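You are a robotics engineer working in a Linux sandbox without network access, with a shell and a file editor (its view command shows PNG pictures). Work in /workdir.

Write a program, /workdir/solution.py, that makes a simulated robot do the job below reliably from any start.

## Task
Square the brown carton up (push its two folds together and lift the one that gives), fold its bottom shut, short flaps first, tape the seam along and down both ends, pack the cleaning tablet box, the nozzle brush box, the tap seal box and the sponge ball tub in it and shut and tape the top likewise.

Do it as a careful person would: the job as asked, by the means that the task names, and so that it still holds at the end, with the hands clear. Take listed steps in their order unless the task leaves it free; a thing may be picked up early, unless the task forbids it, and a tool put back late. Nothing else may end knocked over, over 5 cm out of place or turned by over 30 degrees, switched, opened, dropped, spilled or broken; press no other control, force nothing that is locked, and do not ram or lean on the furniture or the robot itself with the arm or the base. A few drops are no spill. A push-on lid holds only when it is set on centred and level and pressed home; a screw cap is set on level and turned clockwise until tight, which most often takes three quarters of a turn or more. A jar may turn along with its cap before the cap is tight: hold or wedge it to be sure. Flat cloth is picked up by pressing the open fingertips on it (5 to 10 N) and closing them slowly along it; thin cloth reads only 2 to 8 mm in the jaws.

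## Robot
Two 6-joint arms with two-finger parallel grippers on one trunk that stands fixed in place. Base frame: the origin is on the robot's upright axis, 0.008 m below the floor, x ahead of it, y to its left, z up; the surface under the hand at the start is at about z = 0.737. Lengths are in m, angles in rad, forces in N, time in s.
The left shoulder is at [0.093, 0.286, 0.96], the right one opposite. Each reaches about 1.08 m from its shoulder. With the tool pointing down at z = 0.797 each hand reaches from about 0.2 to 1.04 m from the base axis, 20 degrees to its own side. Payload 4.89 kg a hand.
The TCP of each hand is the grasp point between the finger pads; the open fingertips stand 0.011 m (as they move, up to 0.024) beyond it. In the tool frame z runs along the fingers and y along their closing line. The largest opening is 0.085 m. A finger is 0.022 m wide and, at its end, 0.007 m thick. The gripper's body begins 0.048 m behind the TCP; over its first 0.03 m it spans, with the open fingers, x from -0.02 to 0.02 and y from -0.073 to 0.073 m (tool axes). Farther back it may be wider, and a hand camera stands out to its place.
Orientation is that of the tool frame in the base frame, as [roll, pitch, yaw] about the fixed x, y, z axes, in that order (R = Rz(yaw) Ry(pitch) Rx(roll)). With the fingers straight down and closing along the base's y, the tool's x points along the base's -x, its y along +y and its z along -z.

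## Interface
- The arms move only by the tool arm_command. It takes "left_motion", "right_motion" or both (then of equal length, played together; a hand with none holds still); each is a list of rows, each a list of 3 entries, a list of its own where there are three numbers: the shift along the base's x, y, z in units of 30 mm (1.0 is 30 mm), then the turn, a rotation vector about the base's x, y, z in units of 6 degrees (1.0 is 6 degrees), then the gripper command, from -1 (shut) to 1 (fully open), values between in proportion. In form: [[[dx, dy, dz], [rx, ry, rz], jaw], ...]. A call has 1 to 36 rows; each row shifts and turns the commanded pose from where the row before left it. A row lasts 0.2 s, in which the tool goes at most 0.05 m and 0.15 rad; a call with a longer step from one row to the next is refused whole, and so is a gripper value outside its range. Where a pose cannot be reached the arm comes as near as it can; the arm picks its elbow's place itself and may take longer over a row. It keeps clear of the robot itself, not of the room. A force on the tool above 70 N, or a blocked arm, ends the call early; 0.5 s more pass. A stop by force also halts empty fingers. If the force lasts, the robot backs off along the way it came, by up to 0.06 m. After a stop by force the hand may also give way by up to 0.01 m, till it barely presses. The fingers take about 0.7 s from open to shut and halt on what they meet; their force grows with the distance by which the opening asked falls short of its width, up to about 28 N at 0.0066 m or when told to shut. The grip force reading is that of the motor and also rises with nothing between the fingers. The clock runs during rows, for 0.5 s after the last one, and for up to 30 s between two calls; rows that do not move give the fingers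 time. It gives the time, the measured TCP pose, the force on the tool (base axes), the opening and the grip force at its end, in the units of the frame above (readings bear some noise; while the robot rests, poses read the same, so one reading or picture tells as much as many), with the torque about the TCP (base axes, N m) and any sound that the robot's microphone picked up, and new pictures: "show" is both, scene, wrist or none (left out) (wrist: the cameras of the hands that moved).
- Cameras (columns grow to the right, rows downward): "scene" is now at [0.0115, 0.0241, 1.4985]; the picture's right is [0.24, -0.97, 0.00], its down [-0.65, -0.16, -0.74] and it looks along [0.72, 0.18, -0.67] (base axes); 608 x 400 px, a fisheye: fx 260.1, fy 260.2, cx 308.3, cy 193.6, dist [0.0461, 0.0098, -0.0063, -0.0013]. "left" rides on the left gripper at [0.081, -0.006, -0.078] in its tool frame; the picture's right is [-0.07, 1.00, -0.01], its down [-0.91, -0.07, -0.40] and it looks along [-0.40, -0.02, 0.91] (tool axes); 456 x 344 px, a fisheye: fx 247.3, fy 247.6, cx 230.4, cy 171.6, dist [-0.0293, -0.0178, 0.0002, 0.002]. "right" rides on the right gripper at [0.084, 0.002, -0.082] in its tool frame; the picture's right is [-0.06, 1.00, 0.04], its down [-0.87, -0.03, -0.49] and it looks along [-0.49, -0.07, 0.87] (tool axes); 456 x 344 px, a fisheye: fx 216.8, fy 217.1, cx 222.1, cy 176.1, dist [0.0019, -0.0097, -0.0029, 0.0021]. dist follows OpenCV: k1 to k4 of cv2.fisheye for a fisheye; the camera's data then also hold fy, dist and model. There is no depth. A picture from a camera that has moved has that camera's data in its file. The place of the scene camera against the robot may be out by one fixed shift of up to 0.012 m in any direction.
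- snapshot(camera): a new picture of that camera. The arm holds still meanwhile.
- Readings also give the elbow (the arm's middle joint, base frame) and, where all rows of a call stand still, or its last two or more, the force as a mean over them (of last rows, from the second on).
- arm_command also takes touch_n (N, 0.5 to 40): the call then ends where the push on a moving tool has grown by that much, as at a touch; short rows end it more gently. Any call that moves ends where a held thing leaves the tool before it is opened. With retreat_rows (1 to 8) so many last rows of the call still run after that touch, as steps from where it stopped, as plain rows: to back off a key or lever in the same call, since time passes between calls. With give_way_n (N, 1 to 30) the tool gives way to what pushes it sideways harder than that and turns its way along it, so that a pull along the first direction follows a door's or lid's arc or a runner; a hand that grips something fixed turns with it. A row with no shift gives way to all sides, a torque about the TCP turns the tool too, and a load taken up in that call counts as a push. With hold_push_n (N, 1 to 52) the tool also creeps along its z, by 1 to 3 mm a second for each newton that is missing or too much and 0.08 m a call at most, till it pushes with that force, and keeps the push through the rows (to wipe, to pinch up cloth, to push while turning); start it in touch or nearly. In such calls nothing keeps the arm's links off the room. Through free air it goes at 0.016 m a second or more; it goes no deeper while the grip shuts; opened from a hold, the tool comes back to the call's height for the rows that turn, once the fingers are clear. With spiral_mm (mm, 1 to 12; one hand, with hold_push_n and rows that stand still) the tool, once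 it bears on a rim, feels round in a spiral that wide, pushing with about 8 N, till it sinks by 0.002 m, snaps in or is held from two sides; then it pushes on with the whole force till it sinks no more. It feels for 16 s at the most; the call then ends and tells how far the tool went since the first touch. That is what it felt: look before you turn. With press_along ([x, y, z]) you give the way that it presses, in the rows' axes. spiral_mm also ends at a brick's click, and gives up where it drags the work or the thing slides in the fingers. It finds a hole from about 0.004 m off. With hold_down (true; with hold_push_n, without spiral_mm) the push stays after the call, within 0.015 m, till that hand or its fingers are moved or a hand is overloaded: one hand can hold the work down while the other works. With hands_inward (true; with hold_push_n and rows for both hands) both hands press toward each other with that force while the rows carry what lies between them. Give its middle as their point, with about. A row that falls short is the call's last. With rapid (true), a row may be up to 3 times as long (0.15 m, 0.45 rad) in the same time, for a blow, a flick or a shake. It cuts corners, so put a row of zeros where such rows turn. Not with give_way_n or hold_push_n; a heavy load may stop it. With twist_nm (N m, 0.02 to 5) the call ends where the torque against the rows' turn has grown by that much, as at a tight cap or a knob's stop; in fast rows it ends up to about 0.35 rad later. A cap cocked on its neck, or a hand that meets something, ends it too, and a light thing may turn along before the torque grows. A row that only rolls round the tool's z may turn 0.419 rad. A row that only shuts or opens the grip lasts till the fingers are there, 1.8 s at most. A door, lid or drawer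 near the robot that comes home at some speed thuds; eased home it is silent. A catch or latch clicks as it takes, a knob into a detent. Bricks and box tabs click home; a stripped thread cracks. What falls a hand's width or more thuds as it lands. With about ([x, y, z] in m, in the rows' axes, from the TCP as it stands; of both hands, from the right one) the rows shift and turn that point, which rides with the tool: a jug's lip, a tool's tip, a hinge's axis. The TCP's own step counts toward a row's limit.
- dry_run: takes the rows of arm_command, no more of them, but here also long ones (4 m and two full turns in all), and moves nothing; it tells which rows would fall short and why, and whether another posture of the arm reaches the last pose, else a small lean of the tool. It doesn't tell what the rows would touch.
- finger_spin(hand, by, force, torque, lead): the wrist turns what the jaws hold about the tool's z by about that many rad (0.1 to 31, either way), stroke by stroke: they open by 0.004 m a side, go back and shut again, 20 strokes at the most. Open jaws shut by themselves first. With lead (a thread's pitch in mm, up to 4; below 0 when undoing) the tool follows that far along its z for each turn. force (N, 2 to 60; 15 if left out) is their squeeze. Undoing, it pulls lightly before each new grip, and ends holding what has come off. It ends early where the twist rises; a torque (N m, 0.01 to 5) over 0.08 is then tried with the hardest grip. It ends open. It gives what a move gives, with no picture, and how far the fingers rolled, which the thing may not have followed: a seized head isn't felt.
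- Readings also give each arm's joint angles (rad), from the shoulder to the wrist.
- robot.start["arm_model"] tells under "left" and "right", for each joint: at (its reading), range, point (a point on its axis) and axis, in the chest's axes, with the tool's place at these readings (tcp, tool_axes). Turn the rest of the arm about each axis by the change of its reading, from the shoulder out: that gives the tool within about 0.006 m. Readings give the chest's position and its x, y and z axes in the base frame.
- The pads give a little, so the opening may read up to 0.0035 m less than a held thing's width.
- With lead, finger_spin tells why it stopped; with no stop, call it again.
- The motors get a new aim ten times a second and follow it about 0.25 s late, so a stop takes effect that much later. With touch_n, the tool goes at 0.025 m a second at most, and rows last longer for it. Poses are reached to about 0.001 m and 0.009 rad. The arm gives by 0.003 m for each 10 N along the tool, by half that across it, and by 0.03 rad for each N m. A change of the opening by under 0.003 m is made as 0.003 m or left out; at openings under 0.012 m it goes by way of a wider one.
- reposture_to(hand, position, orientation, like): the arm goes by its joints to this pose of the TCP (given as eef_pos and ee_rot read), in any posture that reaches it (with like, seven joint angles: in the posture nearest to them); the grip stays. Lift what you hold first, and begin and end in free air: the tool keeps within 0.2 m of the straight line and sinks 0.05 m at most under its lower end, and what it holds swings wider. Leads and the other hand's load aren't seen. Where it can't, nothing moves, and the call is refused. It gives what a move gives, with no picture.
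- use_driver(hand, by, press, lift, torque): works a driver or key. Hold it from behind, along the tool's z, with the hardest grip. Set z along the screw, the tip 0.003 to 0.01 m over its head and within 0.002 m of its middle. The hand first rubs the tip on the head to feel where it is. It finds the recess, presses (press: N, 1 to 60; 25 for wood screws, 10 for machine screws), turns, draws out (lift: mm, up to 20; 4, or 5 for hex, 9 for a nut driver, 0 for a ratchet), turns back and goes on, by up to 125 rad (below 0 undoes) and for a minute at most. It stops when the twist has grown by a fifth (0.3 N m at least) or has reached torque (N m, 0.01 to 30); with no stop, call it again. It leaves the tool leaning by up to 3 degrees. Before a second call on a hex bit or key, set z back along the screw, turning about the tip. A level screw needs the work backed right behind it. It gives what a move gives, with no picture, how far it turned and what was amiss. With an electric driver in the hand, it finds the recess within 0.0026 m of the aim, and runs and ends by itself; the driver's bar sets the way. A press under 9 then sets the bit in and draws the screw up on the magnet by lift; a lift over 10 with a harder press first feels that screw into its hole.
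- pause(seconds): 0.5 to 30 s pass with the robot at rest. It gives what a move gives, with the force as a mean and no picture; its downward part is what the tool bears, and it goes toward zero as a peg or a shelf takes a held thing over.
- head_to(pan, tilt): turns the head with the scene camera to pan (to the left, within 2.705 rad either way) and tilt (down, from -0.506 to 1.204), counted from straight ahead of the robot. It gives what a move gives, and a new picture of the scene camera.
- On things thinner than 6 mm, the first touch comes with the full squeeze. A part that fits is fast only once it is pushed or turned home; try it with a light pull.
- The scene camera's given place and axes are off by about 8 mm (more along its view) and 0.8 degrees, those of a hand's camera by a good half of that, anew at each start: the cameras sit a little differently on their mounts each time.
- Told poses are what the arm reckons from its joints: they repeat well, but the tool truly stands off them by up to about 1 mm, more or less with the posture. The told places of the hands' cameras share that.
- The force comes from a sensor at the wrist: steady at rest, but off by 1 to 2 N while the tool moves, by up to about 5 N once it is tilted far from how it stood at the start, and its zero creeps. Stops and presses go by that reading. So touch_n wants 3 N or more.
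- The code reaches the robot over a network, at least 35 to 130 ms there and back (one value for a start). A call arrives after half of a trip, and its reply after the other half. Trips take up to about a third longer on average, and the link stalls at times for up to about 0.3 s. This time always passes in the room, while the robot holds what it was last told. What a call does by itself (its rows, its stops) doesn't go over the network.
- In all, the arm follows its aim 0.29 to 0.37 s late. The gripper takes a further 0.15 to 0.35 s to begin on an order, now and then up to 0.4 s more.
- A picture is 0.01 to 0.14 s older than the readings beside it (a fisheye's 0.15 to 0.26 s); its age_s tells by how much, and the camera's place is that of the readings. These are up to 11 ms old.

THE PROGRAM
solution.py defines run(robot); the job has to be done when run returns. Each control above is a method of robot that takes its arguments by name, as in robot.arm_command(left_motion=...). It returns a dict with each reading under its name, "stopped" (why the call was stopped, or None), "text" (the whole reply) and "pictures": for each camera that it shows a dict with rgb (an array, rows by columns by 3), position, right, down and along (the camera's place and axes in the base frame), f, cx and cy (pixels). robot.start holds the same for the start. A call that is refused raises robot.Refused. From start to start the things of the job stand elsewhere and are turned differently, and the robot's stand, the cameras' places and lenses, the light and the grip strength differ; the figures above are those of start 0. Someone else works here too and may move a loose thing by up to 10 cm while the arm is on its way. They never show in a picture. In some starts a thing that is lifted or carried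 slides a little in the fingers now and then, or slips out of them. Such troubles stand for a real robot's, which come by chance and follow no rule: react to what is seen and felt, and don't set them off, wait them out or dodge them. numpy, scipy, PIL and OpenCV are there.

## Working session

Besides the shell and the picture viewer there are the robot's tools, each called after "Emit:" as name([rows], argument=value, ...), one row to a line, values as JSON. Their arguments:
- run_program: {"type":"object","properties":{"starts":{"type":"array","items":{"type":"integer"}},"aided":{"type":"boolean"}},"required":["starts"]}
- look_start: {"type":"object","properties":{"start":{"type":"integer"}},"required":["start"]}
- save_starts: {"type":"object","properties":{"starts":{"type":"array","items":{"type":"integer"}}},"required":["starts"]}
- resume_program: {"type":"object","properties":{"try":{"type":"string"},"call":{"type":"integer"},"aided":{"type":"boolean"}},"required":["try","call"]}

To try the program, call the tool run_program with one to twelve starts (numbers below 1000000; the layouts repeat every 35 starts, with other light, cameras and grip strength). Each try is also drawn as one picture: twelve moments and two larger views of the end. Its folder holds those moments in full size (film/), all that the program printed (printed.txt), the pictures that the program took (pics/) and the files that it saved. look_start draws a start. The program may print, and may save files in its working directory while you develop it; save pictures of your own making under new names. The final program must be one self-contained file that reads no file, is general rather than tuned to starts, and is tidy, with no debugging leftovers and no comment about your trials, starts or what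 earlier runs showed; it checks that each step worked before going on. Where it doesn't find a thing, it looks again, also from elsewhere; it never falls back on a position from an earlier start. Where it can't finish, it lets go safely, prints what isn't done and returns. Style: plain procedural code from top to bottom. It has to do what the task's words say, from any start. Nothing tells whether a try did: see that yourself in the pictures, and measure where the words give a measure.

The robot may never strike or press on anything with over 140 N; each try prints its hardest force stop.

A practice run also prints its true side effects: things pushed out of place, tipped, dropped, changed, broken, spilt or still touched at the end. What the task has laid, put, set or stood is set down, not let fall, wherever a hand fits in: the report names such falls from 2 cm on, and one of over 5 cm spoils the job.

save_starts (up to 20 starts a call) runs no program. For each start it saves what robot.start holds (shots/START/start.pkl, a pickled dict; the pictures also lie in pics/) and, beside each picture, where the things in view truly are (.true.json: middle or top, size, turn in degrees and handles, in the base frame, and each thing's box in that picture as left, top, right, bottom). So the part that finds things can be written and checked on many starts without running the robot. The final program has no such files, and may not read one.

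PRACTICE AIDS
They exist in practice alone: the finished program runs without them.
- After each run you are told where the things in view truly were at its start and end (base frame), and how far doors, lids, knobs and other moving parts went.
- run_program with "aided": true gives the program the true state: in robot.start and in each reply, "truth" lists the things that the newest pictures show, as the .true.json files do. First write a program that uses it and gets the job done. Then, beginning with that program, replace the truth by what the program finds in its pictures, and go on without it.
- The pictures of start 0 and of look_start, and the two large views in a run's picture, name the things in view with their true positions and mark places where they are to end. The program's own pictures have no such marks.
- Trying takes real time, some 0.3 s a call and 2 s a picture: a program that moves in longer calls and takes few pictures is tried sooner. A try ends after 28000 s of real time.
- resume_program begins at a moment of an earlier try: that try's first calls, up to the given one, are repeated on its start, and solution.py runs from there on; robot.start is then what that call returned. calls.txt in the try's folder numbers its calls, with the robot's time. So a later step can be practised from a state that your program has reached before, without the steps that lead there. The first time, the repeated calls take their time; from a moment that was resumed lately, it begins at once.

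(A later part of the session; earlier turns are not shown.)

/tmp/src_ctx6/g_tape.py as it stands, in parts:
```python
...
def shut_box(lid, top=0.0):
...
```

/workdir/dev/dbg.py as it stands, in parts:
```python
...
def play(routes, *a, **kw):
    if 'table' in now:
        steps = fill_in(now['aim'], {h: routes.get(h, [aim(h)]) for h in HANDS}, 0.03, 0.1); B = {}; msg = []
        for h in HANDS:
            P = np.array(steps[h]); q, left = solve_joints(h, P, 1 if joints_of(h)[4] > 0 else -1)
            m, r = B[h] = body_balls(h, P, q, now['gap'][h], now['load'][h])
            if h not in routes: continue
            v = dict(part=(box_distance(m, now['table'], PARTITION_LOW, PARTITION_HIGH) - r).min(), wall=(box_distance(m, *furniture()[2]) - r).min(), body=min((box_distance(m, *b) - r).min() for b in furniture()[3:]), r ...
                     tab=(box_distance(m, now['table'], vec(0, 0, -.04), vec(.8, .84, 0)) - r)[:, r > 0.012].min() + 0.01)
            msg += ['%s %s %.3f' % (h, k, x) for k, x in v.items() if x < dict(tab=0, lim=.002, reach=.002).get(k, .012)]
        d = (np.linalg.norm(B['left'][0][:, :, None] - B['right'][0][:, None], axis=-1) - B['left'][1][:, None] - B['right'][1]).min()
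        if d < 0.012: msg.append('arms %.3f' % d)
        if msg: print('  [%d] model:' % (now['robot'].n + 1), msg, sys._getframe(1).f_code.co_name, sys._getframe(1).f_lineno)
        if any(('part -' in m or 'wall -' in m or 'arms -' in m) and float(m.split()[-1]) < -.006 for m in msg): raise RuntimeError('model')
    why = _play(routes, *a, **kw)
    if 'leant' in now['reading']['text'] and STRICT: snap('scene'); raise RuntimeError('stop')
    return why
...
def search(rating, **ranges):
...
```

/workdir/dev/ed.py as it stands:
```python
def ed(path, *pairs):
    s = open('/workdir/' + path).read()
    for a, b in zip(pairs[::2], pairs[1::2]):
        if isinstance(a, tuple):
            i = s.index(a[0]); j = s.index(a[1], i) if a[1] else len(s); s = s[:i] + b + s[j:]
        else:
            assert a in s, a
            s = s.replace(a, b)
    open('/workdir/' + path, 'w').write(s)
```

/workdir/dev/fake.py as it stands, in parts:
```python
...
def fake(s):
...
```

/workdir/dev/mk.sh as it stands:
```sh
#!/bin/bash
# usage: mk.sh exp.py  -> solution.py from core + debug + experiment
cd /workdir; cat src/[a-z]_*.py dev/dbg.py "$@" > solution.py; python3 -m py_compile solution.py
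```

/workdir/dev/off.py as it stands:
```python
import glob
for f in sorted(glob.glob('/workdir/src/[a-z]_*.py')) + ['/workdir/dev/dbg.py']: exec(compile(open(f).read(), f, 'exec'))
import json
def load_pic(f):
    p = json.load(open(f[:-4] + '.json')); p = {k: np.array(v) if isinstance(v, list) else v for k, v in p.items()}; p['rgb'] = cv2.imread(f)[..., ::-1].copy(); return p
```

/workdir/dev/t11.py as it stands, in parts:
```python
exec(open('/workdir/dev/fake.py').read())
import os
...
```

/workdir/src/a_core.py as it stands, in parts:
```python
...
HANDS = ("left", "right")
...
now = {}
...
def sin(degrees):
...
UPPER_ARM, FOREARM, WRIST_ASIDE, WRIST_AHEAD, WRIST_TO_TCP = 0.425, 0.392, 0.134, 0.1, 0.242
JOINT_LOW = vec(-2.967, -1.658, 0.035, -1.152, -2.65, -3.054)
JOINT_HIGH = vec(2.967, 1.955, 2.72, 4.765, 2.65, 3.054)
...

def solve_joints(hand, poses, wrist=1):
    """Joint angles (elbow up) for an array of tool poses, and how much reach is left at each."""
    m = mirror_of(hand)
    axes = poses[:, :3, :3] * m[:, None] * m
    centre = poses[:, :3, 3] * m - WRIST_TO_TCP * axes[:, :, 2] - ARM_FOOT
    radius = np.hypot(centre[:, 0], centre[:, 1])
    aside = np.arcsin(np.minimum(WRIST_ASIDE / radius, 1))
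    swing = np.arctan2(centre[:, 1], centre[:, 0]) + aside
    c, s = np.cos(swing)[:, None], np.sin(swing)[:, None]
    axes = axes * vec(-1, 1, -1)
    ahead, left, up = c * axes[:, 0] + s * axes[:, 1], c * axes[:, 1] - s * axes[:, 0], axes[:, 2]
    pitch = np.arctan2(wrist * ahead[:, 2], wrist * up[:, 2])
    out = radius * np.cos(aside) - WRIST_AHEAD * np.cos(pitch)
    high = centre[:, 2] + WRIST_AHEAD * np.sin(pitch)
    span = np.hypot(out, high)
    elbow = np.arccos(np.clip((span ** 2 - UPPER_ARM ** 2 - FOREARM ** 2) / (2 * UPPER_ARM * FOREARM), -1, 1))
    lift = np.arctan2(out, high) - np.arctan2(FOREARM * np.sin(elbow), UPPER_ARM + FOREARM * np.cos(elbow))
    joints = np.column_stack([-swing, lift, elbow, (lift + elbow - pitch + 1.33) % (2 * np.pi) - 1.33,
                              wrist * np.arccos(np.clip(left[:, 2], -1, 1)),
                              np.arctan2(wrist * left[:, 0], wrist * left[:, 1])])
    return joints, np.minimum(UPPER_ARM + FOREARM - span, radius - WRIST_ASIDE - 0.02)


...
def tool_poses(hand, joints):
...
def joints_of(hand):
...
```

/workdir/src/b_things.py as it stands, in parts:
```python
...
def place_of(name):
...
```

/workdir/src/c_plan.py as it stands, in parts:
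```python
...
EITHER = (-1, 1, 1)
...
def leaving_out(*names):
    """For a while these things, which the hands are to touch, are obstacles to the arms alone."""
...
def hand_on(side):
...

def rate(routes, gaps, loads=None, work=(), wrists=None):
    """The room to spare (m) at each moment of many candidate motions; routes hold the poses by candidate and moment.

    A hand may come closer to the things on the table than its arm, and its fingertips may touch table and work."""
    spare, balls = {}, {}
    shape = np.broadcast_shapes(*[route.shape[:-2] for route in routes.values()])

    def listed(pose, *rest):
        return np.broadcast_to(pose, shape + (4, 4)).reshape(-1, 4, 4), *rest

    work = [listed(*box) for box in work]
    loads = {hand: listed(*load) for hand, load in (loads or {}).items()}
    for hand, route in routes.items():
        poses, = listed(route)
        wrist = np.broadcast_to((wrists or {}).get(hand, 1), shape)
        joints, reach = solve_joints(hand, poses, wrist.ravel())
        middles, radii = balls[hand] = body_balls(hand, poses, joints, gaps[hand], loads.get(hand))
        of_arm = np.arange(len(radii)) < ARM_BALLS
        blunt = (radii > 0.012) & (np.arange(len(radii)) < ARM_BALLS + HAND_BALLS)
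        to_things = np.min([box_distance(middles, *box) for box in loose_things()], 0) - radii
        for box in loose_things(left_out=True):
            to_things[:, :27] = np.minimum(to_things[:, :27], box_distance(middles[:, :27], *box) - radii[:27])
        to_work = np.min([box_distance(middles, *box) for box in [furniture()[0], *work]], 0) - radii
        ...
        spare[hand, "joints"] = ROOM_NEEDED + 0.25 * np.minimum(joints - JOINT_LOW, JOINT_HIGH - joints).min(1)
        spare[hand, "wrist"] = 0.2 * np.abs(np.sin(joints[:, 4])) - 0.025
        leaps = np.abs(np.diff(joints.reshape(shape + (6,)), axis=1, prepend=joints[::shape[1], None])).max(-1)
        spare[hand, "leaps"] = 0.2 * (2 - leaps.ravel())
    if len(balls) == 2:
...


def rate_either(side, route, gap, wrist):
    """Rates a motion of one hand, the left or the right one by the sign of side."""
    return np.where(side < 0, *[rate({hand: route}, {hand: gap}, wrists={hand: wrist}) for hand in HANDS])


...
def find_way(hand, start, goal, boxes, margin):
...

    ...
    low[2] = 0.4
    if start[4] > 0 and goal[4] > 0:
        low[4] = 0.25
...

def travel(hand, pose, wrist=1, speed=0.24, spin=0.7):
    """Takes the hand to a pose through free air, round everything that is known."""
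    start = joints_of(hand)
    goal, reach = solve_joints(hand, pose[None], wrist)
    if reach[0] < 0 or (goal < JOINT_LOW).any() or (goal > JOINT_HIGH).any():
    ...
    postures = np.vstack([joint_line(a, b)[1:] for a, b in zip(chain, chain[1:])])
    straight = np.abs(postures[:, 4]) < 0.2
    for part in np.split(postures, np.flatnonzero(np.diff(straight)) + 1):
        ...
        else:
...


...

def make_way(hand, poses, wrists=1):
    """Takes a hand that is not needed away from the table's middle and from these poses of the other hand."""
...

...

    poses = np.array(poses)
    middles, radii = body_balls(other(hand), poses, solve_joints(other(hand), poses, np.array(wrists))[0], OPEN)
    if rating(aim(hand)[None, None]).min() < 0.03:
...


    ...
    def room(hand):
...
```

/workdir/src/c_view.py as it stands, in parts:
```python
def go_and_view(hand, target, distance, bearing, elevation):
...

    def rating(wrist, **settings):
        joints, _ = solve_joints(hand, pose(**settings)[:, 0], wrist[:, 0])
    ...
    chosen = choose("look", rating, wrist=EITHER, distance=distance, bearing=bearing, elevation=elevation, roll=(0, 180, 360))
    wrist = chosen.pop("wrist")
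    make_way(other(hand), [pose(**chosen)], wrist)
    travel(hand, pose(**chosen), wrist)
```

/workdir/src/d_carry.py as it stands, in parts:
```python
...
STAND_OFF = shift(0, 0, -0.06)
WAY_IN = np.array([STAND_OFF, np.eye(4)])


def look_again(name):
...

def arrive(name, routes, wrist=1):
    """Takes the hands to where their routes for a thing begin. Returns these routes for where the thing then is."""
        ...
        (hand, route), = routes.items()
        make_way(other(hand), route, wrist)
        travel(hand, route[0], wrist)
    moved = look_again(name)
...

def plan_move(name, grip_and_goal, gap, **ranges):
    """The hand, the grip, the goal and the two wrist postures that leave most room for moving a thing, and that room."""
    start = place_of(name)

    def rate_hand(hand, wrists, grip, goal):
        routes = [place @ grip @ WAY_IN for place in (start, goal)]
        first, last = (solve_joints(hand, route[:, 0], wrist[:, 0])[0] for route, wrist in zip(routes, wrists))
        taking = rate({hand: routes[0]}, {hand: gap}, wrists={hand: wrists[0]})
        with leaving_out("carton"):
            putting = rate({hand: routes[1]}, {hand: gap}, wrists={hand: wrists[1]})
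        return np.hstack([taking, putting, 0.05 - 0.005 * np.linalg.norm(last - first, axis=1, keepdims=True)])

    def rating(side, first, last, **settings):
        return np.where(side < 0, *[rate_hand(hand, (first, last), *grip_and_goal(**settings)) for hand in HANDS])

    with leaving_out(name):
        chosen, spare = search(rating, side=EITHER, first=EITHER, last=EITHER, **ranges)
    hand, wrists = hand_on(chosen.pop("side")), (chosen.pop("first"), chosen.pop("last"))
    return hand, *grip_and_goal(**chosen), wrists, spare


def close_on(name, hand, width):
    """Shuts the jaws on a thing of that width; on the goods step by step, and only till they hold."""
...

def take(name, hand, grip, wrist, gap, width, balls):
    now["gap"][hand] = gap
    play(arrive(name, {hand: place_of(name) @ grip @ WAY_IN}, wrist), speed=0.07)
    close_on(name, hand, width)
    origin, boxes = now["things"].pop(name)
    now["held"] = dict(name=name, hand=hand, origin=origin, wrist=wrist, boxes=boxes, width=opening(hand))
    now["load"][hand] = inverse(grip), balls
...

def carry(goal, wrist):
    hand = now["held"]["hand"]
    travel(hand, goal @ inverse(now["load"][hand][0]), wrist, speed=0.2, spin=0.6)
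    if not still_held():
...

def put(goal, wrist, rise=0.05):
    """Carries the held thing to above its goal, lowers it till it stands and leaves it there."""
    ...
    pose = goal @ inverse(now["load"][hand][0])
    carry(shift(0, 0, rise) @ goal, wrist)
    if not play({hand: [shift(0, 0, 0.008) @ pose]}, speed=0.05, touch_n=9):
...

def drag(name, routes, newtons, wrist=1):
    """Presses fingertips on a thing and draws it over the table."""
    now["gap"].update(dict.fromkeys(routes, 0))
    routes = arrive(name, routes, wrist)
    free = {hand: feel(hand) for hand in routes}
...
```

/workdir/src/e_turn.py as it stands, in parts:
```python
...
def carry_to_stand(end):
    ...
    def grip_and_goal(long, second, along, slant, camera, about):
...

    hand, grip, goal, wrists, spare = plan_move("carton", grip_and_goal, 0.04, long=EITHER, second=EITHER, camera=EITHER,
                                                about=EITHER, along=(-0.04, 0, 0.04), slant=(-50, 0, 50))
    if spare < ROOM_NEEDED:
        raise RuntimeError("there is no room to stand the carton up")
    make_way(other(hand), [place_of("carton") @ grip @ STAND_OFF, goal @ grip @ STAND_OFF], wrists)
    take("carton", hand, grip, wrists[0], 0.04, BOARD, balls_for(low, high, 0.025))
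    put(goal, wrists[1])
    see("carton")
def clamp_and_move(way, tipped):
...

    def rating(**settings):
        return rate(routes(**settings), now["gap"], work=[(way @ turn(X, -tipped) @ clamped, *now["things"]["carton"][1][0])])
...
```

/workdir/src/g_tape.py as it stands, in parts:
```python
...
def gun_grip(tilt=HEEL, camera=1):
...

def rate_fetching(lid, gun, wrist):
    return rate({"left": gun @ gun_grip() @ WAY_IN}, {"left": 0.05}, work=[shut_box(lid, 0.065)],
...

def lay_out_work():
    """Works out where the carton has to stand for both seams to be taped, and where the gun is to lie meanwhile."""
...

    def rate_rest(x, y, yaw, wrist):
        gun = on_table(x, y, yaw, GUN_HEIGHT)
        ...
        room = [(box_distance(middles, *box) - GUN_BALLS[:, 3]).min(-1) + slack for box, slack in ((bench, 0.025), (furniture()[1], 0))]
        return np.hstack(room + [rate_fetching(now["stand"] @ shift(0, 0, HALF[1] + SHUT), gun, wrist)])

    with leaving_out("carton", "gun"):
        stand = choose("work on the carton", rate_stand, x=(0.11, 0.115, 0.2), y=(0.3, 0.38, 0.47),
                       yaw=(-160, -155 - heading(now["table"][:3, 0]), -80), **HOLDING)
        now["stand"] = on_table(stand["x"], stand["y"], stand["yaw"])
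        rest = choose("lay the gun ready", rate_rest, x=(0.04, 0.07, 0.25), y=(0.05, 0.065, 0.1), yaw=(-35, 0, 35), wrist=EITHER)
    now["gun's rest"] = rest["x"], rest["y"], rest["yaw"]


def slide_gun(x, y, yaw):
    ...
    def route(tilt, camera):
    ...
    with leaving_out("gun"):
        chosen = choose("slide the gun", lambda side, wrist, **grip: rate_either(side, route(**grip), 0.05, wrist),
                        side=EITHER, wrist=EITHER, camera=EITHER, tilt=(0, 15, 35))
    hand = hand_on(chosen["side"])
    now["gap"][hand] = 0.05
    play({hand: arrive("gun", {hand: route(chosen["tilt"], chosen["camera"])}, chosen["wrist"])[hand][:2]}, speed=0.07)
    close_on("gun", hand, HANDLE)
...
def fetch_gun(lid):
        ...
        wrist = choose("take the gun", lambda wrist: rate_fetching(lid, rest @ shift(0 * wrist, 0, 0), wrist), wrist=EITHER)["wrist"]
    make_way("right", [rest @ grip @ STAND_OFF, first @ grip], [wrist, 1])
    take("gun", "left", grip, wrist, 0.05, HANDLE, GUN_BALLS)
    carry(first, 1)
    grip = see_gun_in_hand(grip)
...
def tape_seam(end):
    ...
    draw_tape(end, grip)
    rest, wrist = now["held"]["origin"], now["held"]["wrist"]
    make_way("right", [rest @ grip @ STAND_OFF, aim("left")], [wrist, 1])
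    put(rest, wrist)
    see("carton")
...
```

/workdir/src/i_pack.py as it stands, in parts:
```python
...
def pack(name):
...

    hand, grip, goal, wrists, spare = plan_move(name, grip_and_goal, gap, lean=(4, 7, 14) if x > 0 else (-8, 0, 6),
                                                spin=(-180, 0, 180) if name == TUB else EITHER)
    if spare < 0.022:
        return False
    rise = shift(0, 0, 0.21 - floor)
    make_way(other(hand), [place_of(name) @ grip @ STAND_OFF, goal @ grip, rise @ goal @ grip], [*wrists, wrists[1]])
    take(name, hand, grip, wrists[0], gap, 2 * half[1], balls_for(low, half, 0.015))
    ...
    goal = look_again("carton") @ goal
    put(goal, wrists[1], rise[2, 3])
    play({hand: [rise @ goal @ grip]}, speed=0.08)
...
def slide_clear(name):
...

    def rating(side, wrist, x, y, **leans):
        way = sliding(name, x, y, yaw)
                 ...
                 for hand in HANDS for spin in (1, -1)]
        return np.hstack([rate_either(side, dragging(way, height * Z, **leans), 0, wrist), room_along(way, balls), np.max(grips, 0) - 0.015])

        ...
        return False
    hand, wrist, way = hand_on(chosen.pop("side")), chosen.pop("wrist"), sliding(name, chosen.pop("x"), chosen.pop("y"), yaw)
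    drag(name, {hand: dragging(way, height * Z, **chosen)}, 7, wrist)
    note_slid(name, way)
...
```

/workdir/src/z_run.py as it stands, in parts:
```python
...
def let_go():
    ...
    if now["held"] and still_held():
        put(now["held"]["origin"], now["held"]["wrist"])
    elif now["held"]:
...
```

```bash
cd /workdir && cat > /tmp/e.py <<'EOF'
import sys; sys.path.insert(0,'/workdir/dev')
from ed import ed
ed('src/a_core.py',
 'def solve_joints(hand, poses, wrist=1):','def solve_joints(hand, poses):',
 'np.arctan2(wrist * ahead[:, 2], wrist * up[:, 2])','np.arctan2(ahead[:, 2], up[:, 2])',
 '''                              wrist * np.arccos(np.clip(left[:, 2], -1, 1)),
                              np.arctan2(wrist * left[:, 0], wrist * left[:, 1])])''',
 '''                              np.arccos(np.clip(left[:, 2], -1, 1)), np.arctan2(left[:, 0], left[:, 1])])''',
 '-1.152, -2.65, -3.054)','-1.152, 0.15, -3.054)')
ed('src/c_plan.py',
 'work=(), wrists=None):','work=()):',
 '''        wrist = np.broadcast_to((wrists or {}).get(hand, 1), shape)
        joints, reach = solve_joints(hand, poses, wrist.ravel())''','''        joints, reach = solve_joints(hand, poses)''',
 '''        spare[hand, "wrist"] = 0.2 * np.abs(np.sin(joints[:, 4])) - 0.025\n''','',
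 'def rate_either(side, route, gap, wrist):','def rate_either(side, route, gap):',
 '{hand: gap}, wrists={hand: wrist}) for','{hand: gap}) for',
 ('    if start[4] > 0 and goal[4] > 0:','    trees ='),'',
 'def travel(hand, pose, wrist=1, speed','def travel(hand, pose, speed',
 'pose[None], wrist)','pose[None])',
 ('    straight = np.abs(postures','def make_way'),'''    play({hand: tool_poses(hand, postures)}, speed, spin)


''',
 'def make_way(hand, poses, wrists=1):','def make_way(hand, poses):',
 'poses, np.array(wrists))[0]','poses)[0]')
ed('src/c_view.py',
 'def rating(wrist, **settings):','def rating(**settings):',
 '[:, 0], wrist[:, 0])','[:, 0])',', wrists={hand: wrist})',')','wrist=EITHER, ','',
 '''    wrist = chosen.pop("wrist")\n''','',', wrist)',')')
ed('src/d_carry.py',
 'def arrive(name, routes, wrist=1):','def arrive(name, routes):','route, wrist)','route)','route[0], wrist)','route[0])',
 ('def plan_move','def close_on'),'''def plan_move(name, grip_and_goal, gap, **ranges):
    """The hand, the grip and the goal that leave most room for moving a thing, and that room."""
    def rate_hand(hand, grip, goal):
        taking, putting = place_of(name) @ grip @ WAY_IN, goal @ grip @ WAY_IN[[0, 1, 1]]
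        putting[:, 2, 2, 3] = np.maximum(putting[:, 2, 2, 3], now["table"][2, 3] + OVER_FLAPS + 0.025)
        swing = np.linalg.norm(solve_joints(hand, taking[:, 0])[0] - solve_joints(hand, putting[:, 0])[0], axis=1, keepdims=True)
        with leaving_out("carton"):
            at_goal = rate({hand: putting}, {hand: gap})
        return np.hstack([rate({hand: taking}, {hand: gap}), at_goal, 0.05 - 0.005 * swing])

    def rating(side, **settings):
        return np.where(side < 0, *[rate_hand(hand, *grip_and_goal(**settings)) for hand in HANDS])

    with leaving_out(name):
        chosen, spare = search(rating, side=EITHER, **ranges)
    return hand_on(chosen.pop("side")), *grip_and_goal(**chosen), spare


''',
 'WAY_IN = np.array([STAND_OFF, np.eye(4)])\n','WAY_IN = np.array([STAND_OFF, np.eye(4)])\nOVER_FLAPS = 0.21\n',
 'def take(name, hand, grip, wrist, gap','def take(name, hand, grip, gap','WAY_IN}, wrist)','WAY_IN})','wrist=wrist, ','',
 'def carry(goal, wrist):','def carry(goal):','[0]), wrist, speed','[0]), speed','def put(goal, wrist, rise','def put(goal, rise','@ goal, wrist)','@ goal)',
 'newtons, wrist=1):','newtons):','routes, wrist)','routes)')
ed('src/e_turn.py','''    hand, grip, goal, wrists, spare = plan_move("carton", grip_and_goal, 0.04, long=EITHER, second=EITHER, camera=EITHER,
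                                                about''','''    hand, grip, goal, spare = plan_move("carton", grip_and_goal, 0.04, long=EITHER, second=EITHER, camera=EITHER,
                                        about''','STAND_OFF], wrists)','STAND_OFF])','wrists[0], ','','goal, wrists[1])','goal)')
ed('src/g_tape.py',
 ('def rate_fetching','def lay_out_work'),'''def rate_fetching(lid, gun):
    return rate({"left": gun @ gun_grip() @ WAY_IN}, {"left": 0.05}, work=[shut_box(lid, 0.065)])


''','def rate_rest(x, y, yaw, wrist):','def rate_rest(x, y, yaw):','gun, wrist)])','gun)])',', wrist=EITHER)\n    now["gun','''
    now["gun'''.replace('\n',')\n'),
 'lambda side, wrist, **grip: rate_either(side, route(**grip), 0.05, wrist)','lambda side, **grip: rate_either(side, route(**grip), 0.05)',
 'side=EITHER, wrist=EITHER,','side=EITHER,',', chosen["wrist"])',')',
 ('''    with leaving_out("carton", "gun"):
        wrist =''','    make_way("right"'),'',', [wrist, 1])',')','grip, wrist, 0.05','grip, 0.05','carry(first, 1)','carry(first)',
 'rest, wrist = now["held"]["origin"], now["held"]["wrist"]','rest = now["held"]["origin"]','put(rest, wrist)','put(rest)')
ed('src/i_pack.py','''    hand, grip, goal, wrists, spare = plan_move(name, grip_and_goal, gap, lean=(4, 7, 14) if x > 0 else (-8, 0, 6),
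                                                spin''','''    hand, grip, goal, spare = plan_move(name, grip_and_goal, gap, lean=(4, 7, 14) if x > 0 else (-8, 0, 6),
                                        spin''','0.21 - floor','OVER_FLAPS - floor',', [*wrists, wrists[1]])',')','wrists[0], ','','goal, wrists[1])','goal)','wrists[1], ','',
 'def rating(side, wrist, x','def rating(side, x','0, wrist)','0)','wrist=EITHER, ','',
 'hand, wrist, way = hand_on(chosen.pop("side")), chosen.pop("wrist"), ','hand, way = hand_on(chosen.pop("side")), ','7, wrist)','7)')
ed('src/z_run.py',', now["held"]["wrist"])',')')
ed('dev/dbg.py',", 1 if joints_of(h)[4] > 0 else -1)",")")
EOF
python3 /tmp/e.py; grep -n wrist src/*.py dev/fake.py | cut -c1-170; cat dev/fake.py; export OMP_NUM_THREADS=1 OPENBLAS_NUM_THREADS=1; Q=.02 python3 dev/t11.py 19 22 | cut -c1-220
```

```text
src/a_core.py:140:    wrist = elbow + FOREARM * (np.sin(slope) * ahead + np.cos(slope) * Z)
src/a_core.py:143:    knuckle = wrist + WRIST_ASIDE * inward
src/a_core.py:144:    return inward, link, tool, elbow, wrist, knuckle, knuckle + WRIST_AHEAD * link
src/a_core.py:159:    inward, link, tool, elbow, wrist, knuckle, centre = arm_skeleton(joints)
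src/a_core.py:162:            (elbow + 0.007 * inward, wrist + 0.007 * inward, 0.043, 11),
src/a_core.py:163:            (wrist - 0.028 * inward, knuckle, 0.045, 5),
src/a_core.py:200:    return vec(*now["reading"][hand + "_wrist_force"])
src/d_carry.py:123:    """The hand with its fingertips at a point (a shift), its wrist leaning along x and y and its camera at spin from x."""
exec(open('/workdir/dev/off.py').read())
import sys, io, contextlib, traceback; sys.path.insert(0,'/workdir/dev'); from lay import truth
from multiprocessing import Pool
class Fake:
    Refused = RuntimeError
    def __init__(s, n):
        s.start = pickle.load(open('/workdir/shots/%d/start.pkl' % n, 'rb')); s.o = {k: v for k, v in s.start.items() if k != 'pictures'}; s.o.update(text='', stopped=None); s.rows = 0
        s.P = {}
        for h in HANDS: s.P[h] = shift(s.o[h + '_eef_pos']); s.P[h][:3, :3] = Rotation.from_euler('xyz', s.o[h + '_ee_rot']).as_matrix()
    def put(s, h, like=None):
        q0 = np.delete(like if like is not None else s.o[h + '_joint angles'], 2)
        q = min((solve_joints(h, s.P[h][None], w)[0][0] for w in (1, -1)), key=lambda q: np.abs(q - q0).max())
        if np.abs(q - q0).max() > .8: print('  JUMP', h, q - q0)
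        s.o.update({h + '_eef_pos': s.P[h][:3, 3].tolist(), h + '_ee_rot': Rotation.from_matrix(s.P[h][:3, :3]).as_euler('xyz').tolist(), h + '_joint angles': np.insert(q, 2, 0).tolist()})
    def arm_command(s, **k):
        for h in HANDS:
            for d, r, j in k.get(h + '_motion', []):
                s.P[h] = stepped(s.P[h], vec(*d) * .03, np.radians(vec(*r) * 6)); s.put(h); s.o[h + '_gripper_width'] = (j + 1) / 2 * OPEN
        s.rows += len(k.get('left_motion') or k.get('right_motion'))
        return dict(s.o)
    def reposture_to(s, hand, position, orientation, like):
        s.P[hand] = shift(position); s.P[hand][:3, :3] = Rotation.from_euler('xyz', orientation).as_matrix(); s.put(hand, like); return dict(s.o)
    def pause(s, **k): return dict(s.o)
def fake(s):
    robot = setup(Fake(s), s); T = truth(s); now['things'] = true_things(T); LOG.clear(); return robot, T
def _job(s):
    buf = io.StringIO(); t = time.time()
    with contextlib.redirect_stdout(buf):
        try: JOB(*fake(s), s)
        except RuntimeError as e: print('  FAIL', e, [f.name + ':%d' % f.lineno for f in traceback.extract_tb(e.__traceback__)][1:])
    return '%2d %s (%.0fs)\n' % (s, ' '.join('%d' % (1000 * min(m, .04)) for w, m in LOG), time.time() - t) + buf.getvalue()
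def sweep(job):
    global JOB; JOB = job
    with Pool(2) as P:
        for r in P.imap(_job, [int(a) for a in sys.argv[1:]] or range(35)): print(r, end='', flush=True)multiprocessing.pool.RemoteTraceback: 
"""
Traceback (most recent call last):
  File "<string>", line 29, in _job
  File "/workdir/dev/t11.py", line 14, in job
    for name,step in steps()[:int(os.environ.get('N',99))]: step()
                                                            ~~~~^^
  File "/workdir/src/z_run.py", line 24, in <lambda>
    ("laying the tape gun ready", lambda: slide_gun(*now["gun's rest"])),
                                          ~~~~~~~~~^^^^^^^^^^^^^^^^^^^^
  File "/workdir/src/g_tape.py", line 86, in slide_gun
    play({hand: arrive("gun", {hand: route(chosen["tilt"], chosen["camera"])})[hand][:2]}, speed=0.07)
                ~~~~~~^^^^^^^^^^^^^^^^^^^^^^^^^^^^^^^^^^^^^^^^^^^^^^^^^^^^^^^^
  File "/workdir/src/d_carry.py", line 25, in arrive
    make_way(other(hand), route)
    ~~~~~~~~^^^^^^^^^^^^^^^^^^^^
  File "/workdir/src/c_plan.py", line 241, in make_way
    travel(hand, pose(**choose("make way", lambda **settings: rating(pose(**settings)),
    ~~~~~~^^^^^^^^^^^^^^^^^^^^^^^^^^^^^^^^^^^^^^^^^^^^^^^^^^^^^^^^^^^^^^^^^^^^^^^^^^^^^
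  File "/workdir/src/c_plan.py", line 223, in travel
    play({hand: tool_poses(hand, postures)}, speed, spin)
    ~~~~^^^^^^^^^^^^^^^^^^^^^^^^^^^^^^^^^^^^^^^^^^^^^^^^^
  File "/workdir/dev/dbg.py", line 52, in play
    why = _play(routes, *a, **kw)
  File "/workdir/src/a_core.py", line 244, in play
    now["reading"] = now["robot"].arm_command(**motions, **options)
                     ~~~~~~~~~~~~~~~~~~~~~~~~^^^^^^^^^^^^^^^^^^^^^^
  File "/workdir/dev/dbg.py", line 16, in g
    o = f(**kw); s.n += 1; s.note(o)
  File "<string>", line 18, in arm_command
  File "<string>", line 12, in put
  File "<string>", line 12, in <genexpr>
TypeError: solve_joints() takes 2 positional arguments but 3 were given
"""

The above exception was the direct cause of the following exception:

Traceback (most recent call last):
  File "/workdir/dev/t11.py", line 15, in <module>
    sweep(job)
    ~~~~~^^^^^
  File "<string>", line 35, in sweep
TypeError: solve_joints() takes 2 positional arguments but 3 were given
```

```bash
cd /workdir && python3 - <<'EOF'
import sys; sys.path.insert(0,'/workdir/dev')
from ed import ed
ed('dev/fake.py',"min((solve_joints(h, s.P[h][None], w)[0][0] for w in (1, -1)), key=lambda q: np.abs(q - q0).max())","solve_joints(h, s.P[h][None])[0][0]")
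EOF
export OMP_NUM_THREADS=1 OPENBLAS_NUM_THREADS=1; Q=.02 python3 dev/t11.py 19 22 | cut -c1-220
```

```text
19 24 29 17 40 19 40 40 40 40 40 37 40 40 40 33 40 24 40 40 39 40 40 1 -19 11 40 30 -19 37 -19 40 40 37 40 31 40 24 40 40 17 40 (52s)
  plan slide_gun  0.018@0/9 side=-1 camer=-1 tilt=0.00 | 0l.room=0.018@0
  [1] model: ['right part 0.003'] travel 223
  plan plan  0.020@1/14 twist=-1 camer=1 sway=30 | 0r.room=0.020@1
  way right 0.035 None 1.7s [0.55 0.58 1.25 1.61 1.5  0.3 ] [ 0.62  0.24  2.45  3.63  1.62 -0.43] [0.024 0.022] [36 44]
  plan pack tap 0.001@1/6 side=-1 lean=6 spin=1 | 1l.room=0.001@1 1l.things=0.005@0 1l.joints=0.005@0
  plan pack cle -0.020@1/6 side=-1 lean=-8 spin=1 | 1l.things=-0.020@1
  plan slide_clear tap 0.012@12/17 side=-1 x=0.36 y=0.69 lean_=-31 lean_=-7 spin=16 | 
  plan pack cle -0.020@1/6 side=-1 lean=-8 spin=1 | 1l.things=-0.020@1
  plan pack cle -0.020@1/6 side=-1 lean=-8 spin=1 | 1l.things=-0.020@1
  way right 0.035 None 1.4s [0.57 0.6  1.43 1.91 1.55 0.17] [ 0.62  0.46  2.47  3.85  1.6  -0.47] [0.023 0.024] [37 44]
  plan slide_gun  0.018@7/9 side=-1 camer=-1 tilt=0.00 | 0l.room=0.018@7
22 12 11 37 40 -31 35 40 35 35 40 38 40 40 33 40 12 40 29 37 40 40 30 40 36 40 26 40 40 32 40 12 40 36 37 40 (39s)
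  plan lay_out_work  0.013@14/37 x=0.11 y=0.30 yaw=-144 ahead=-0.07 ahead=-16 ahead=-13 aside=0.06 aside=-9 aside=50 aside=217 | 1l.room=0.013@10 3l.room=0.013@10 3l.reach=0.014@7
  plan lay_out_work  0.011@3/4 x=0.10 y=0.08 yaw=-20 | 0l.room=0.011@1
  plan plan  -0.032@1/14 twist=1 camer=-1 sway=16 | 0r.things=-0.032@1
  [62] model: ['left body 0.011'] take 68
  [63] model: ['left body 0.011'] set_gaps 262
  plan draw_tape  0.013@13/18 ahead=-0.05 ahead=-18 ahead=-2 aside=0.00 aside=3 aside=31 aside=75 | 1l.room=0.013@10 1l.reach=0.014@7
  [85] model: ['left body 0.010'] put 101
  [86] model: ['left body 0.010'] set_gaps 262
  [185] model: ['left body 0.011'] take 68
  [186] model: ['left body 0.011'] set_gaps 262
  plan draw_tape  0.013@13/18 ahead=-0.05 ahead=-18 ahead=-2 aside=0.00 aside=1 aside=31 aside=91 | 1l.room=0.013@10
  [206] model: ['left body 0.010'] put 101
  [207] model: ['left body 0.010'] set_gaps 262
```

```bash
cd /workdir && cat dev/e9.py && dev/mk.sh dev/aid.py dev/e9.py
```

```text
VIEWS=1
```

Emit:
run_program(starts=[4,22], aided=true)

```text
start 4: the program ran to its end; ended at 1074 s after 475 calls; force stops 0; side effects: none; picture: runs/077_start4/film.png
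truly, at the start (base frame, m): cleaning tablet box middle [0.734, 0.186, 0.738], turned -16.0 degrees; brown carton inside top [0.669, 0.006, 0.801], turned -151.0 degrees; nozzle brush box middle [0.858, 0.084, 0.735], turned -45.0 degrees; tap seal box middle [0.77, 0.263, 0.735], turned 133.0 degrees; sponge ball tub middle [1.011, 0.134, 0.74], turned -12.0 degrees; brown carton back top flap middle [0.602, -0.183, 0.734], turned to 0.0 degrees (shut 90.0, open 0.0); brown carton back wall middle [0.559, -0.105, 0.734], turned to 178.0 degrees (shut 90.0, open 0.0); red tape gun middle [0.57, -0.328, 0.752], turned -7.0 degrees; brown carton front top flap middle [0.733, -0.111, 0.724], turned to 0.0 degrees (shut 90.0, open 0.0); brown carton left top flap middle [0.762, -0.091, 0.731], turned to 0.0 degrees (shut 90.0, open 0.0); brown carton back bottom flap middle [0.516, -0.027, 0.734], turned to 0.0 degrees (shut 90.0, open 0.0); brown carton left wall middle [0.721, -0.016, 0.731], turned to 2.0 degrees (shut 90.0, open 0.0); brown carton right bottom flap middle [0.488, -0.048, 0.727], turned to -0.0 degrees (shut 90.0, open 0.0); brown carton front bottom flap middle [0.648, 0.045, 0.724], turned to 0.0 degrees (shut 90.0, open 0.0); brown carton left bottom flap middle [0.681, 0.058, 0.731], turned to 0.0 degrees (shut 90.0, open 0.0)
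truly, at the end (base frame, m): brown carton middle [0.743, -0.067, 0.775], turned -147.0 degrees; red tape gun middle [0.569, -0.329, 0.752], turned -7.0 degrees; brown carton right wall middle [0.606, -0.064, 0.775], turned to 88.7 degrees (shut 90.0, open 0.0); brown carton right top flap middle [0.637, -0.043, 0.822], turned to 90.0 degrees (shut 90.0, open 0.0); brown carton front top flap middle [0.722, -0.035, 0.826], turned to 90.3 degrees (shut 90.0, open 0.0); brown carton front bottom flap middle [0.722, -0.035, 0.724], turned to 90.0 degrees (shut 90.0, open 0.0); brown carton back top flap middle [0.678, 0.028, 0.826], turned to 90.3 degrees (shut 90.0, open 0.0); brown carton back bottom flap middle [0.678, 0.028, 0.724], turned to 90.0 degrees (shut 90.0, open 0.0); brown carton back wall middle [0.657, 0.06, 0.775], turned to 91.3 degrees (shut 90.0, open 0.0)
truly, parts that move: brown carton back top flap turns from 90 (shut) to 0 (open) degrees: 0 at the start, -40.1 to 90.3 on the way, 90.3 at the end; brown carton back wall turns from 90 (shut) to 0 (open) degrees: 178 at the start, 45 to 178 on the way, 91.3 at the end; brown carton front top flap turns from 90 (shut) to 0 (open) degrees: 0 at the start, -42.1 to 90.3 on the way, 90.3 at the end; brown carton left top flap turns from 90 (shut) to 0 (open) degrees: 0 at the start, -5.7 to 109.6 on the way, 90 at the end; brown carton back bottom flap turns from 90 (shut) to 0 (open) degrees: 0 at the start, 0 to 90.3 on the way, 90 at the end; brown carton left wall turns from 90 (shut) to 0 (open) degrees: 2 at the start, 2 to 135 on the way, 88.7 at the end; brown carton right bottom flap turns from 90 (shut) to 0 (open) degrees: -0 at the start, -0 to 148.6 on the way, 89.7 at the end; brown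 carton front bottom flap turns from 90 (shut) to 0 (open) degrees: 0 at the start, 0 to 90.3 on the way, 90 at the end
S0@1 S1@24 S2@25 S3@42   plan plan  -0.016@11/14 twist=-1 camer=1 sway=0.00 | 0l.reach=-0.016@11
   [50] carton off (-2 4 -0|9)
   [73] carton off (7 -1 0|2)
S4@93    [109] carton off (2 -4 1|3)
S5@110    folds [89 49 50  0  0  0  0  0  2]
S6@148    in hand [ 0.0019  0.0001 -0.0075] 4.3
  [179] STOP stopped in row 4 (right hand): the held thing left the tool; the commanded pose is now the measured one
  [185] ['heard: snap']
   heard 10 1
S7@198 S8@228    folds [ 89  90  90  90  90   0   0 -22 -20]
   packed tap [ 66.   1. -86.]
S9@266    packed cle [-37.  -0. -83.]
S10@291   plan pack spo 0.000@1/6 side=-1 lean=14 spin=-176 | 1l.room=0.000@1 1l.reach=0.000@1 1l.joints=0.001@1 3r.joints=0.001@0
   packed noz [-37.  -0. -55.]
S11@316   plan pack spo 0.000@1/6 side=-1 lean=14 spin=-176 | 1l.room=0.000@1 1l.reach=0.000@1 1l.joints=0.001@1 3r.joints=0.001@0
   [337] sponge ball tub off (8 2 0|0)
   packed spo [ 65.  -0. -56.]
S12@359    folds [89 90 90 90 90 88 88 44 52]
   [387] carton off (-8 14 -0|1)
S13@388    in hand [ 0.0014 -0.0003  0.0013] -0.3
  [430] STOP stopped in row 3 (right hand): the held thing left the tool; the commanded pose is now the measured one
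  [436] ['heard: snap, rip, snap']
   heard 11 2
S14@449 DONE

start 22: the program ran to its end; ended at 403 s after 196 calls; force stops 0; side effects: parcel gun is still touched; picture: runs/077_start22/film.png
truly, at the start (base frame, m): brown carton middle [0.558, -0.098, 0.73], turned -117.0 degrees; cleaning tablet box middle [0.842, 0.036, 0.745], turned 64.0 degrees; brown carton inside top [0.518, -0.078, 0.807], turned -117.0 degrees; nozzle brush box middle [0.618, 0.096, 0.742], turned 154.0 degrees; tap seal box middle [0.765, 0.122, 0.742], turned 70.0 degrees; sponge ball tub middle [0.654, 0.258, 0.745], turned -111.0 degrees; brown carton back top flap middle [0.569, -0.272, 0.739], turned to 0.0 degrees (shut 90.0, open 0.0); brown carton front top flap middle [0.637, -0.138, 0.73], turned to 0.0 degrees (shut 90.0, open 0.0); brown carton left top flap middle [0.65, -0.105, 0.737], turned to 0.0 degrees (shut 90.0, open 0.0); brown carton back wall middle [0.49, -0.232, 0.739], turned to 178.0 degrees (shut 90.0, open 0.0); brown carton left wall middle [0.574, -0.067, 0.737], turned to 2.0 degrees (shut 90.0, open 0.0); brown carton back bottom flap middle [0.411, -0.192, 0.739], turned to 0.0 degrees (shut 90.0, open 0.0); brown carton front bottom flap middle [0.479, -0.058, 0.73], turned to 0.0 degrees (shut 90.0, open 0.0); brown carton left bottom flap middle [0.498, -0.028, 0.737], turned to 0.0 degrees (shut 90.0, open 0.0); carton leaflet middle [0.908, -0.309, 0.861], turned -123.0 degrees; red tape gun middle [0.48, -0.425, 0.757], turned -30.0 degrees
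truly, at the end (base frame, m): brown carton middle [0.481, -0.101, 0.855], turned -175.0 degrees; cleaning tablet box middle [0.842, 0.036, 0.745], turned 64.0 degrees; brown carton inside top [0.487, -0.178, 0.899], turned -175.0 degrees; nozzle brush box middle [0.618, 0.096, 0.742], turned 154.0 degrees; tap seal box middle [0.765, 0.122, 0.742], turned 70.0 degrees; sponge ball tub middle [0.654, 0.258, 0.745], turned -111.0 degrees; red tape gun middle [0.281, -0.193, 0.999], turned -149.0 degrees; brown carton right bottom flap middle [0.413, -0.185, 0.901], turned to 90.4 degrees (shut 90.0, open 0.0); brown carton right wall middle [0.375, -0.187, 0.855], turned to 89.2 degrees (shut 90.0, open 0.0); brown carton back bottom flap middle [0.489, -0.226, 0.93], turned to 50.2 degrees (shut 90.0, open 0.0); brown carton front bottom flap middle [0.483, -0.131, 0.93], turned to 50.1 degrees (shut 90.0, open 0.0); brown carton back wall middle [0.491, -0.255, 0.855], turned to 90.8 degrees (shut 90.0, open 0.0); brown carton right top flap middle [0.374, -0.187, 0.77], turned to 0.0 degrees (shut 90.0, open 0.0); brown carton left bottom flap middle [0.559, -0.172, 0.901], turned to 90.1 degrees (shut 90.0, open 0.0); brown carton front top flap middle [0.481, -0.102, 0.766], turned to 0.4 degrees (shut 90.0, open 0.0)
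truly, parts that move: brown carton back top flap turns from 90 (shut) to 0 (open) degrees: 0 at the start, 0 to 0.8 on the way, 0.5 at the end; brown carton front top flap turns from 90 (shut) to 0 (open) degrees: 0 at the start, -0.2 to 0.5 on the way, 0.4 at the end; brown carton left top flap turns from 90 (shut) to 0 (open) degrees: 0 at the start, 0 to 0 on the way, 0 at the end; brown carton back wall turns from 90 (shut) to 0 (open) degrees: 178 at the start, 45 to 178 on the way, 90.8 at the end; brown carton left wall turns from 90 (shut) to 0 (open) degrees: 2 at the start, 2 to 135 on the way, 89.2 at the end; brown carton back bottom flap turns from 90 (shut) to 0 (open) degrees: 0 at the start, 0 to 85.7 on the way, 50.2 at the end; brown carton front bottom flap turns from 90 (shut) to 0 (open) degrees: 0 at the start, 0 to 85.7 on the way, 50.1 at the end; brown carton left bottom flap turns from 90 (shut) to 0 (open) degrees: 0 at the start, 0 to 148.6 on the way, 90.1 at the end
S0@1 S1@24   plan lay_out_work  0.013@14/37 x=0.11 y=0.30 yaw=-144 ahead=-0.07 ahead=-16 ahead=-13 aside=0.06 aside=-9 aside=50 aside=217 | 1l.room=0.013@10 3l.room=0.013@10 3l.reach=0.014@7
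  plan lay_out_work  0.011@3/4 x=0.10 y=0.08 yaw=-20 | 0l.room=0.011@1
S2@25 S3@40   plan plan  -0.030@1/14 twist=1 camer=-1 sway=16 | 0r.things=-0.030@1
   [66] carton off (3 -8 -0|4)
  plan plan  0.018@1/14 twist=-1 camer=1 sway=30 | 0r.things=0.018@1
   [94] carton off (2 -4 -0|3)
  plan plan  0.018@1/14 twist=-1 camer=1 sway=30 | 0r.things=0.018@1
   [113] carton off (6 -0 1|0)
S4@114    folds [76  0  0  0  0  0  0  0  0]
   [130] carton off (-8 32 1|16)
  plan clamp_and_move  0.022@1/9 lrock=-25 llean=39 lcame=1 rrock=-48 rlean=39 rcame=1 | 0l.work=0.022@3 0r.work=0.022@3 0r.joints=0.022@1
   folds [91  0  0  0  0  0  0  0  0]
S5@142    folds [90 50 50  0  0  0  0  0  1]
S6@179   [186] model: ['left body 0.011'] take 810
  [187] model: ['left body 0.011'] set_gaps 262
   in hand [0.002  0.0009 0.0005] 0.1
  plan draw_tape  -0.002@10/18 ahead=-0.05 ahead=-18 ahead=-2 aside=0.00 aside=1 aside=30 aside=72 | 1l.reach=-0.002@7 1l.joints=0.001@6
FAIL taping the bottom there is no room to tape the seam ['<lambda>:1457', 'tape_seam:1341', 'draw_tape:1312', 'choose:530']
[193]  L p(300 -193 1057) e(-0 0 1) F(-1.9 0.1 -5.7) w22.4 R p(354 -173 1283) e(0 0 -0) F(-0.3 0.0 0.0) w0.0
```

View /workdir/runs/077_start4/film.png

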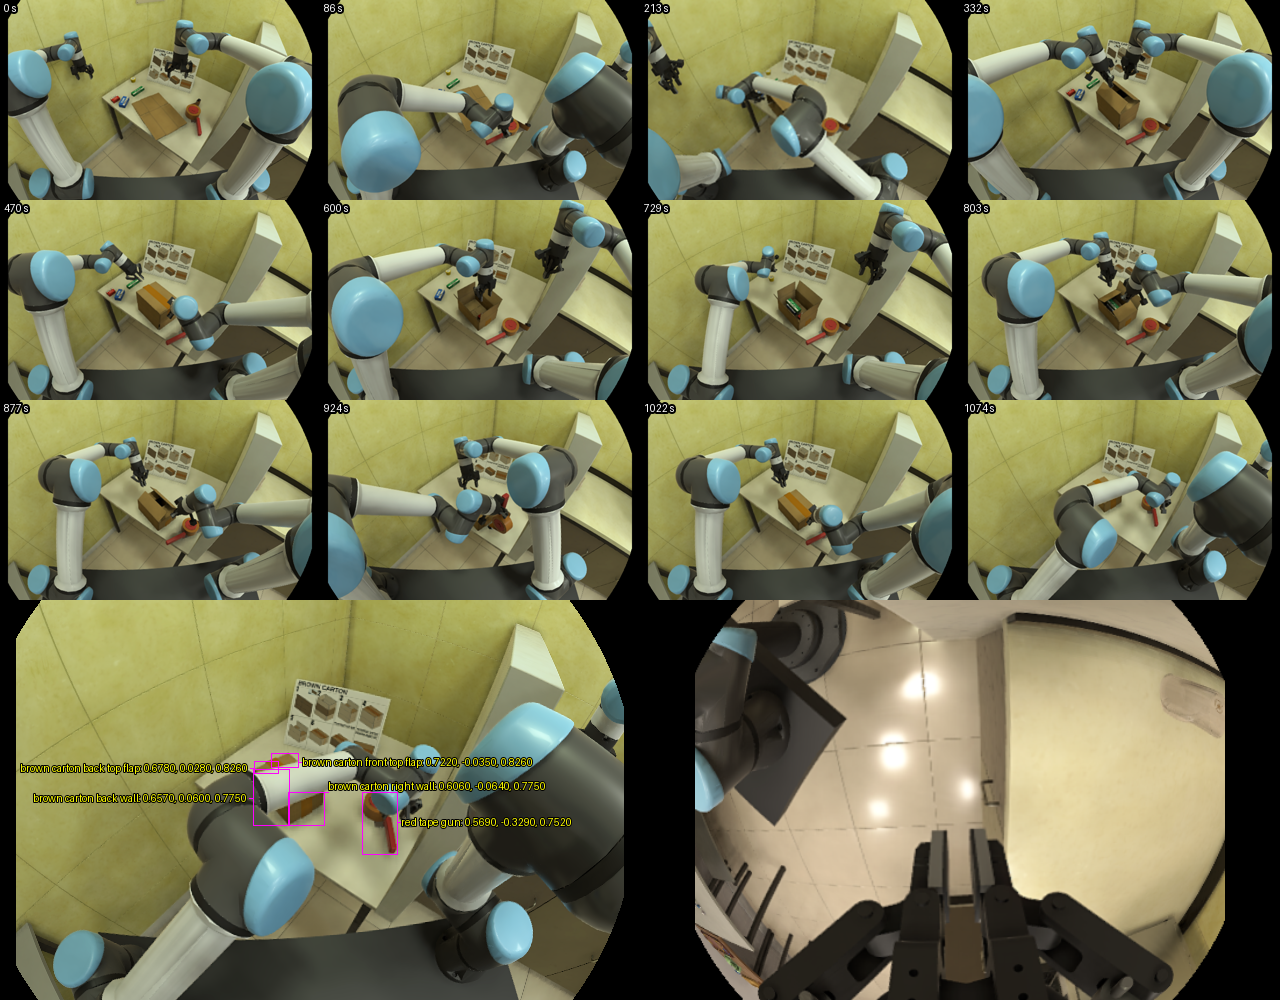

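```bash
cd /workdir && ls runs/077_start4/ | tr '\n' ' ' | cut -c1-900; ls runs/077_start4/film
```

```text
calls.txt film film.png look001.pkl look002.pkl look003.pkl look004.pkl look005.pkl look006.pkl look007.pkl look008.pkl look009.pkl look010.pkl look011.pkl look012.pkl look013.pkl look014.pkl look015.pkl look016.pkl look017.pkl look018.pkl look019.pkl look020.pkl look021.pkl look022.pkl look023.pkl look024.pkl look025.pkl look026.pkl look027.pkl look028.pkl look029.pkl look030.pkl look031.pkl look032.pkl look033.pkl look034.pkl look035.pkl look036.pkl look037.pkl look038.pkl look039.pkl look040.pkl look041.pkl look042.pkl look043.pkl look044.pkl look045.pkl look046.pkl look047.pkl look048.pkl look049.pkl look050.pkl look051.pkl look052.pkl look053.pkl look054.pkl look055.pkl look056.pkl look057.pkl look058.pkl look059.pkl pics printed.txt s0.pkl s1.pkl s10.pkl s11.pkl s12.pkl s13.pkl s14.pkl s2.pkl s3.pkl s4.pkl s5.pkl s6.pkl s7.pkl s8.pkl s9.pkl solution.py 
00_0s.png
01_86s.png
02_213s.png
03_332s.png
04_470s.png
05_600s.png
06_729s.png
07_803s.png
08_877s.png
09_924s.png
10_1022s.png
11_1074s.png
```

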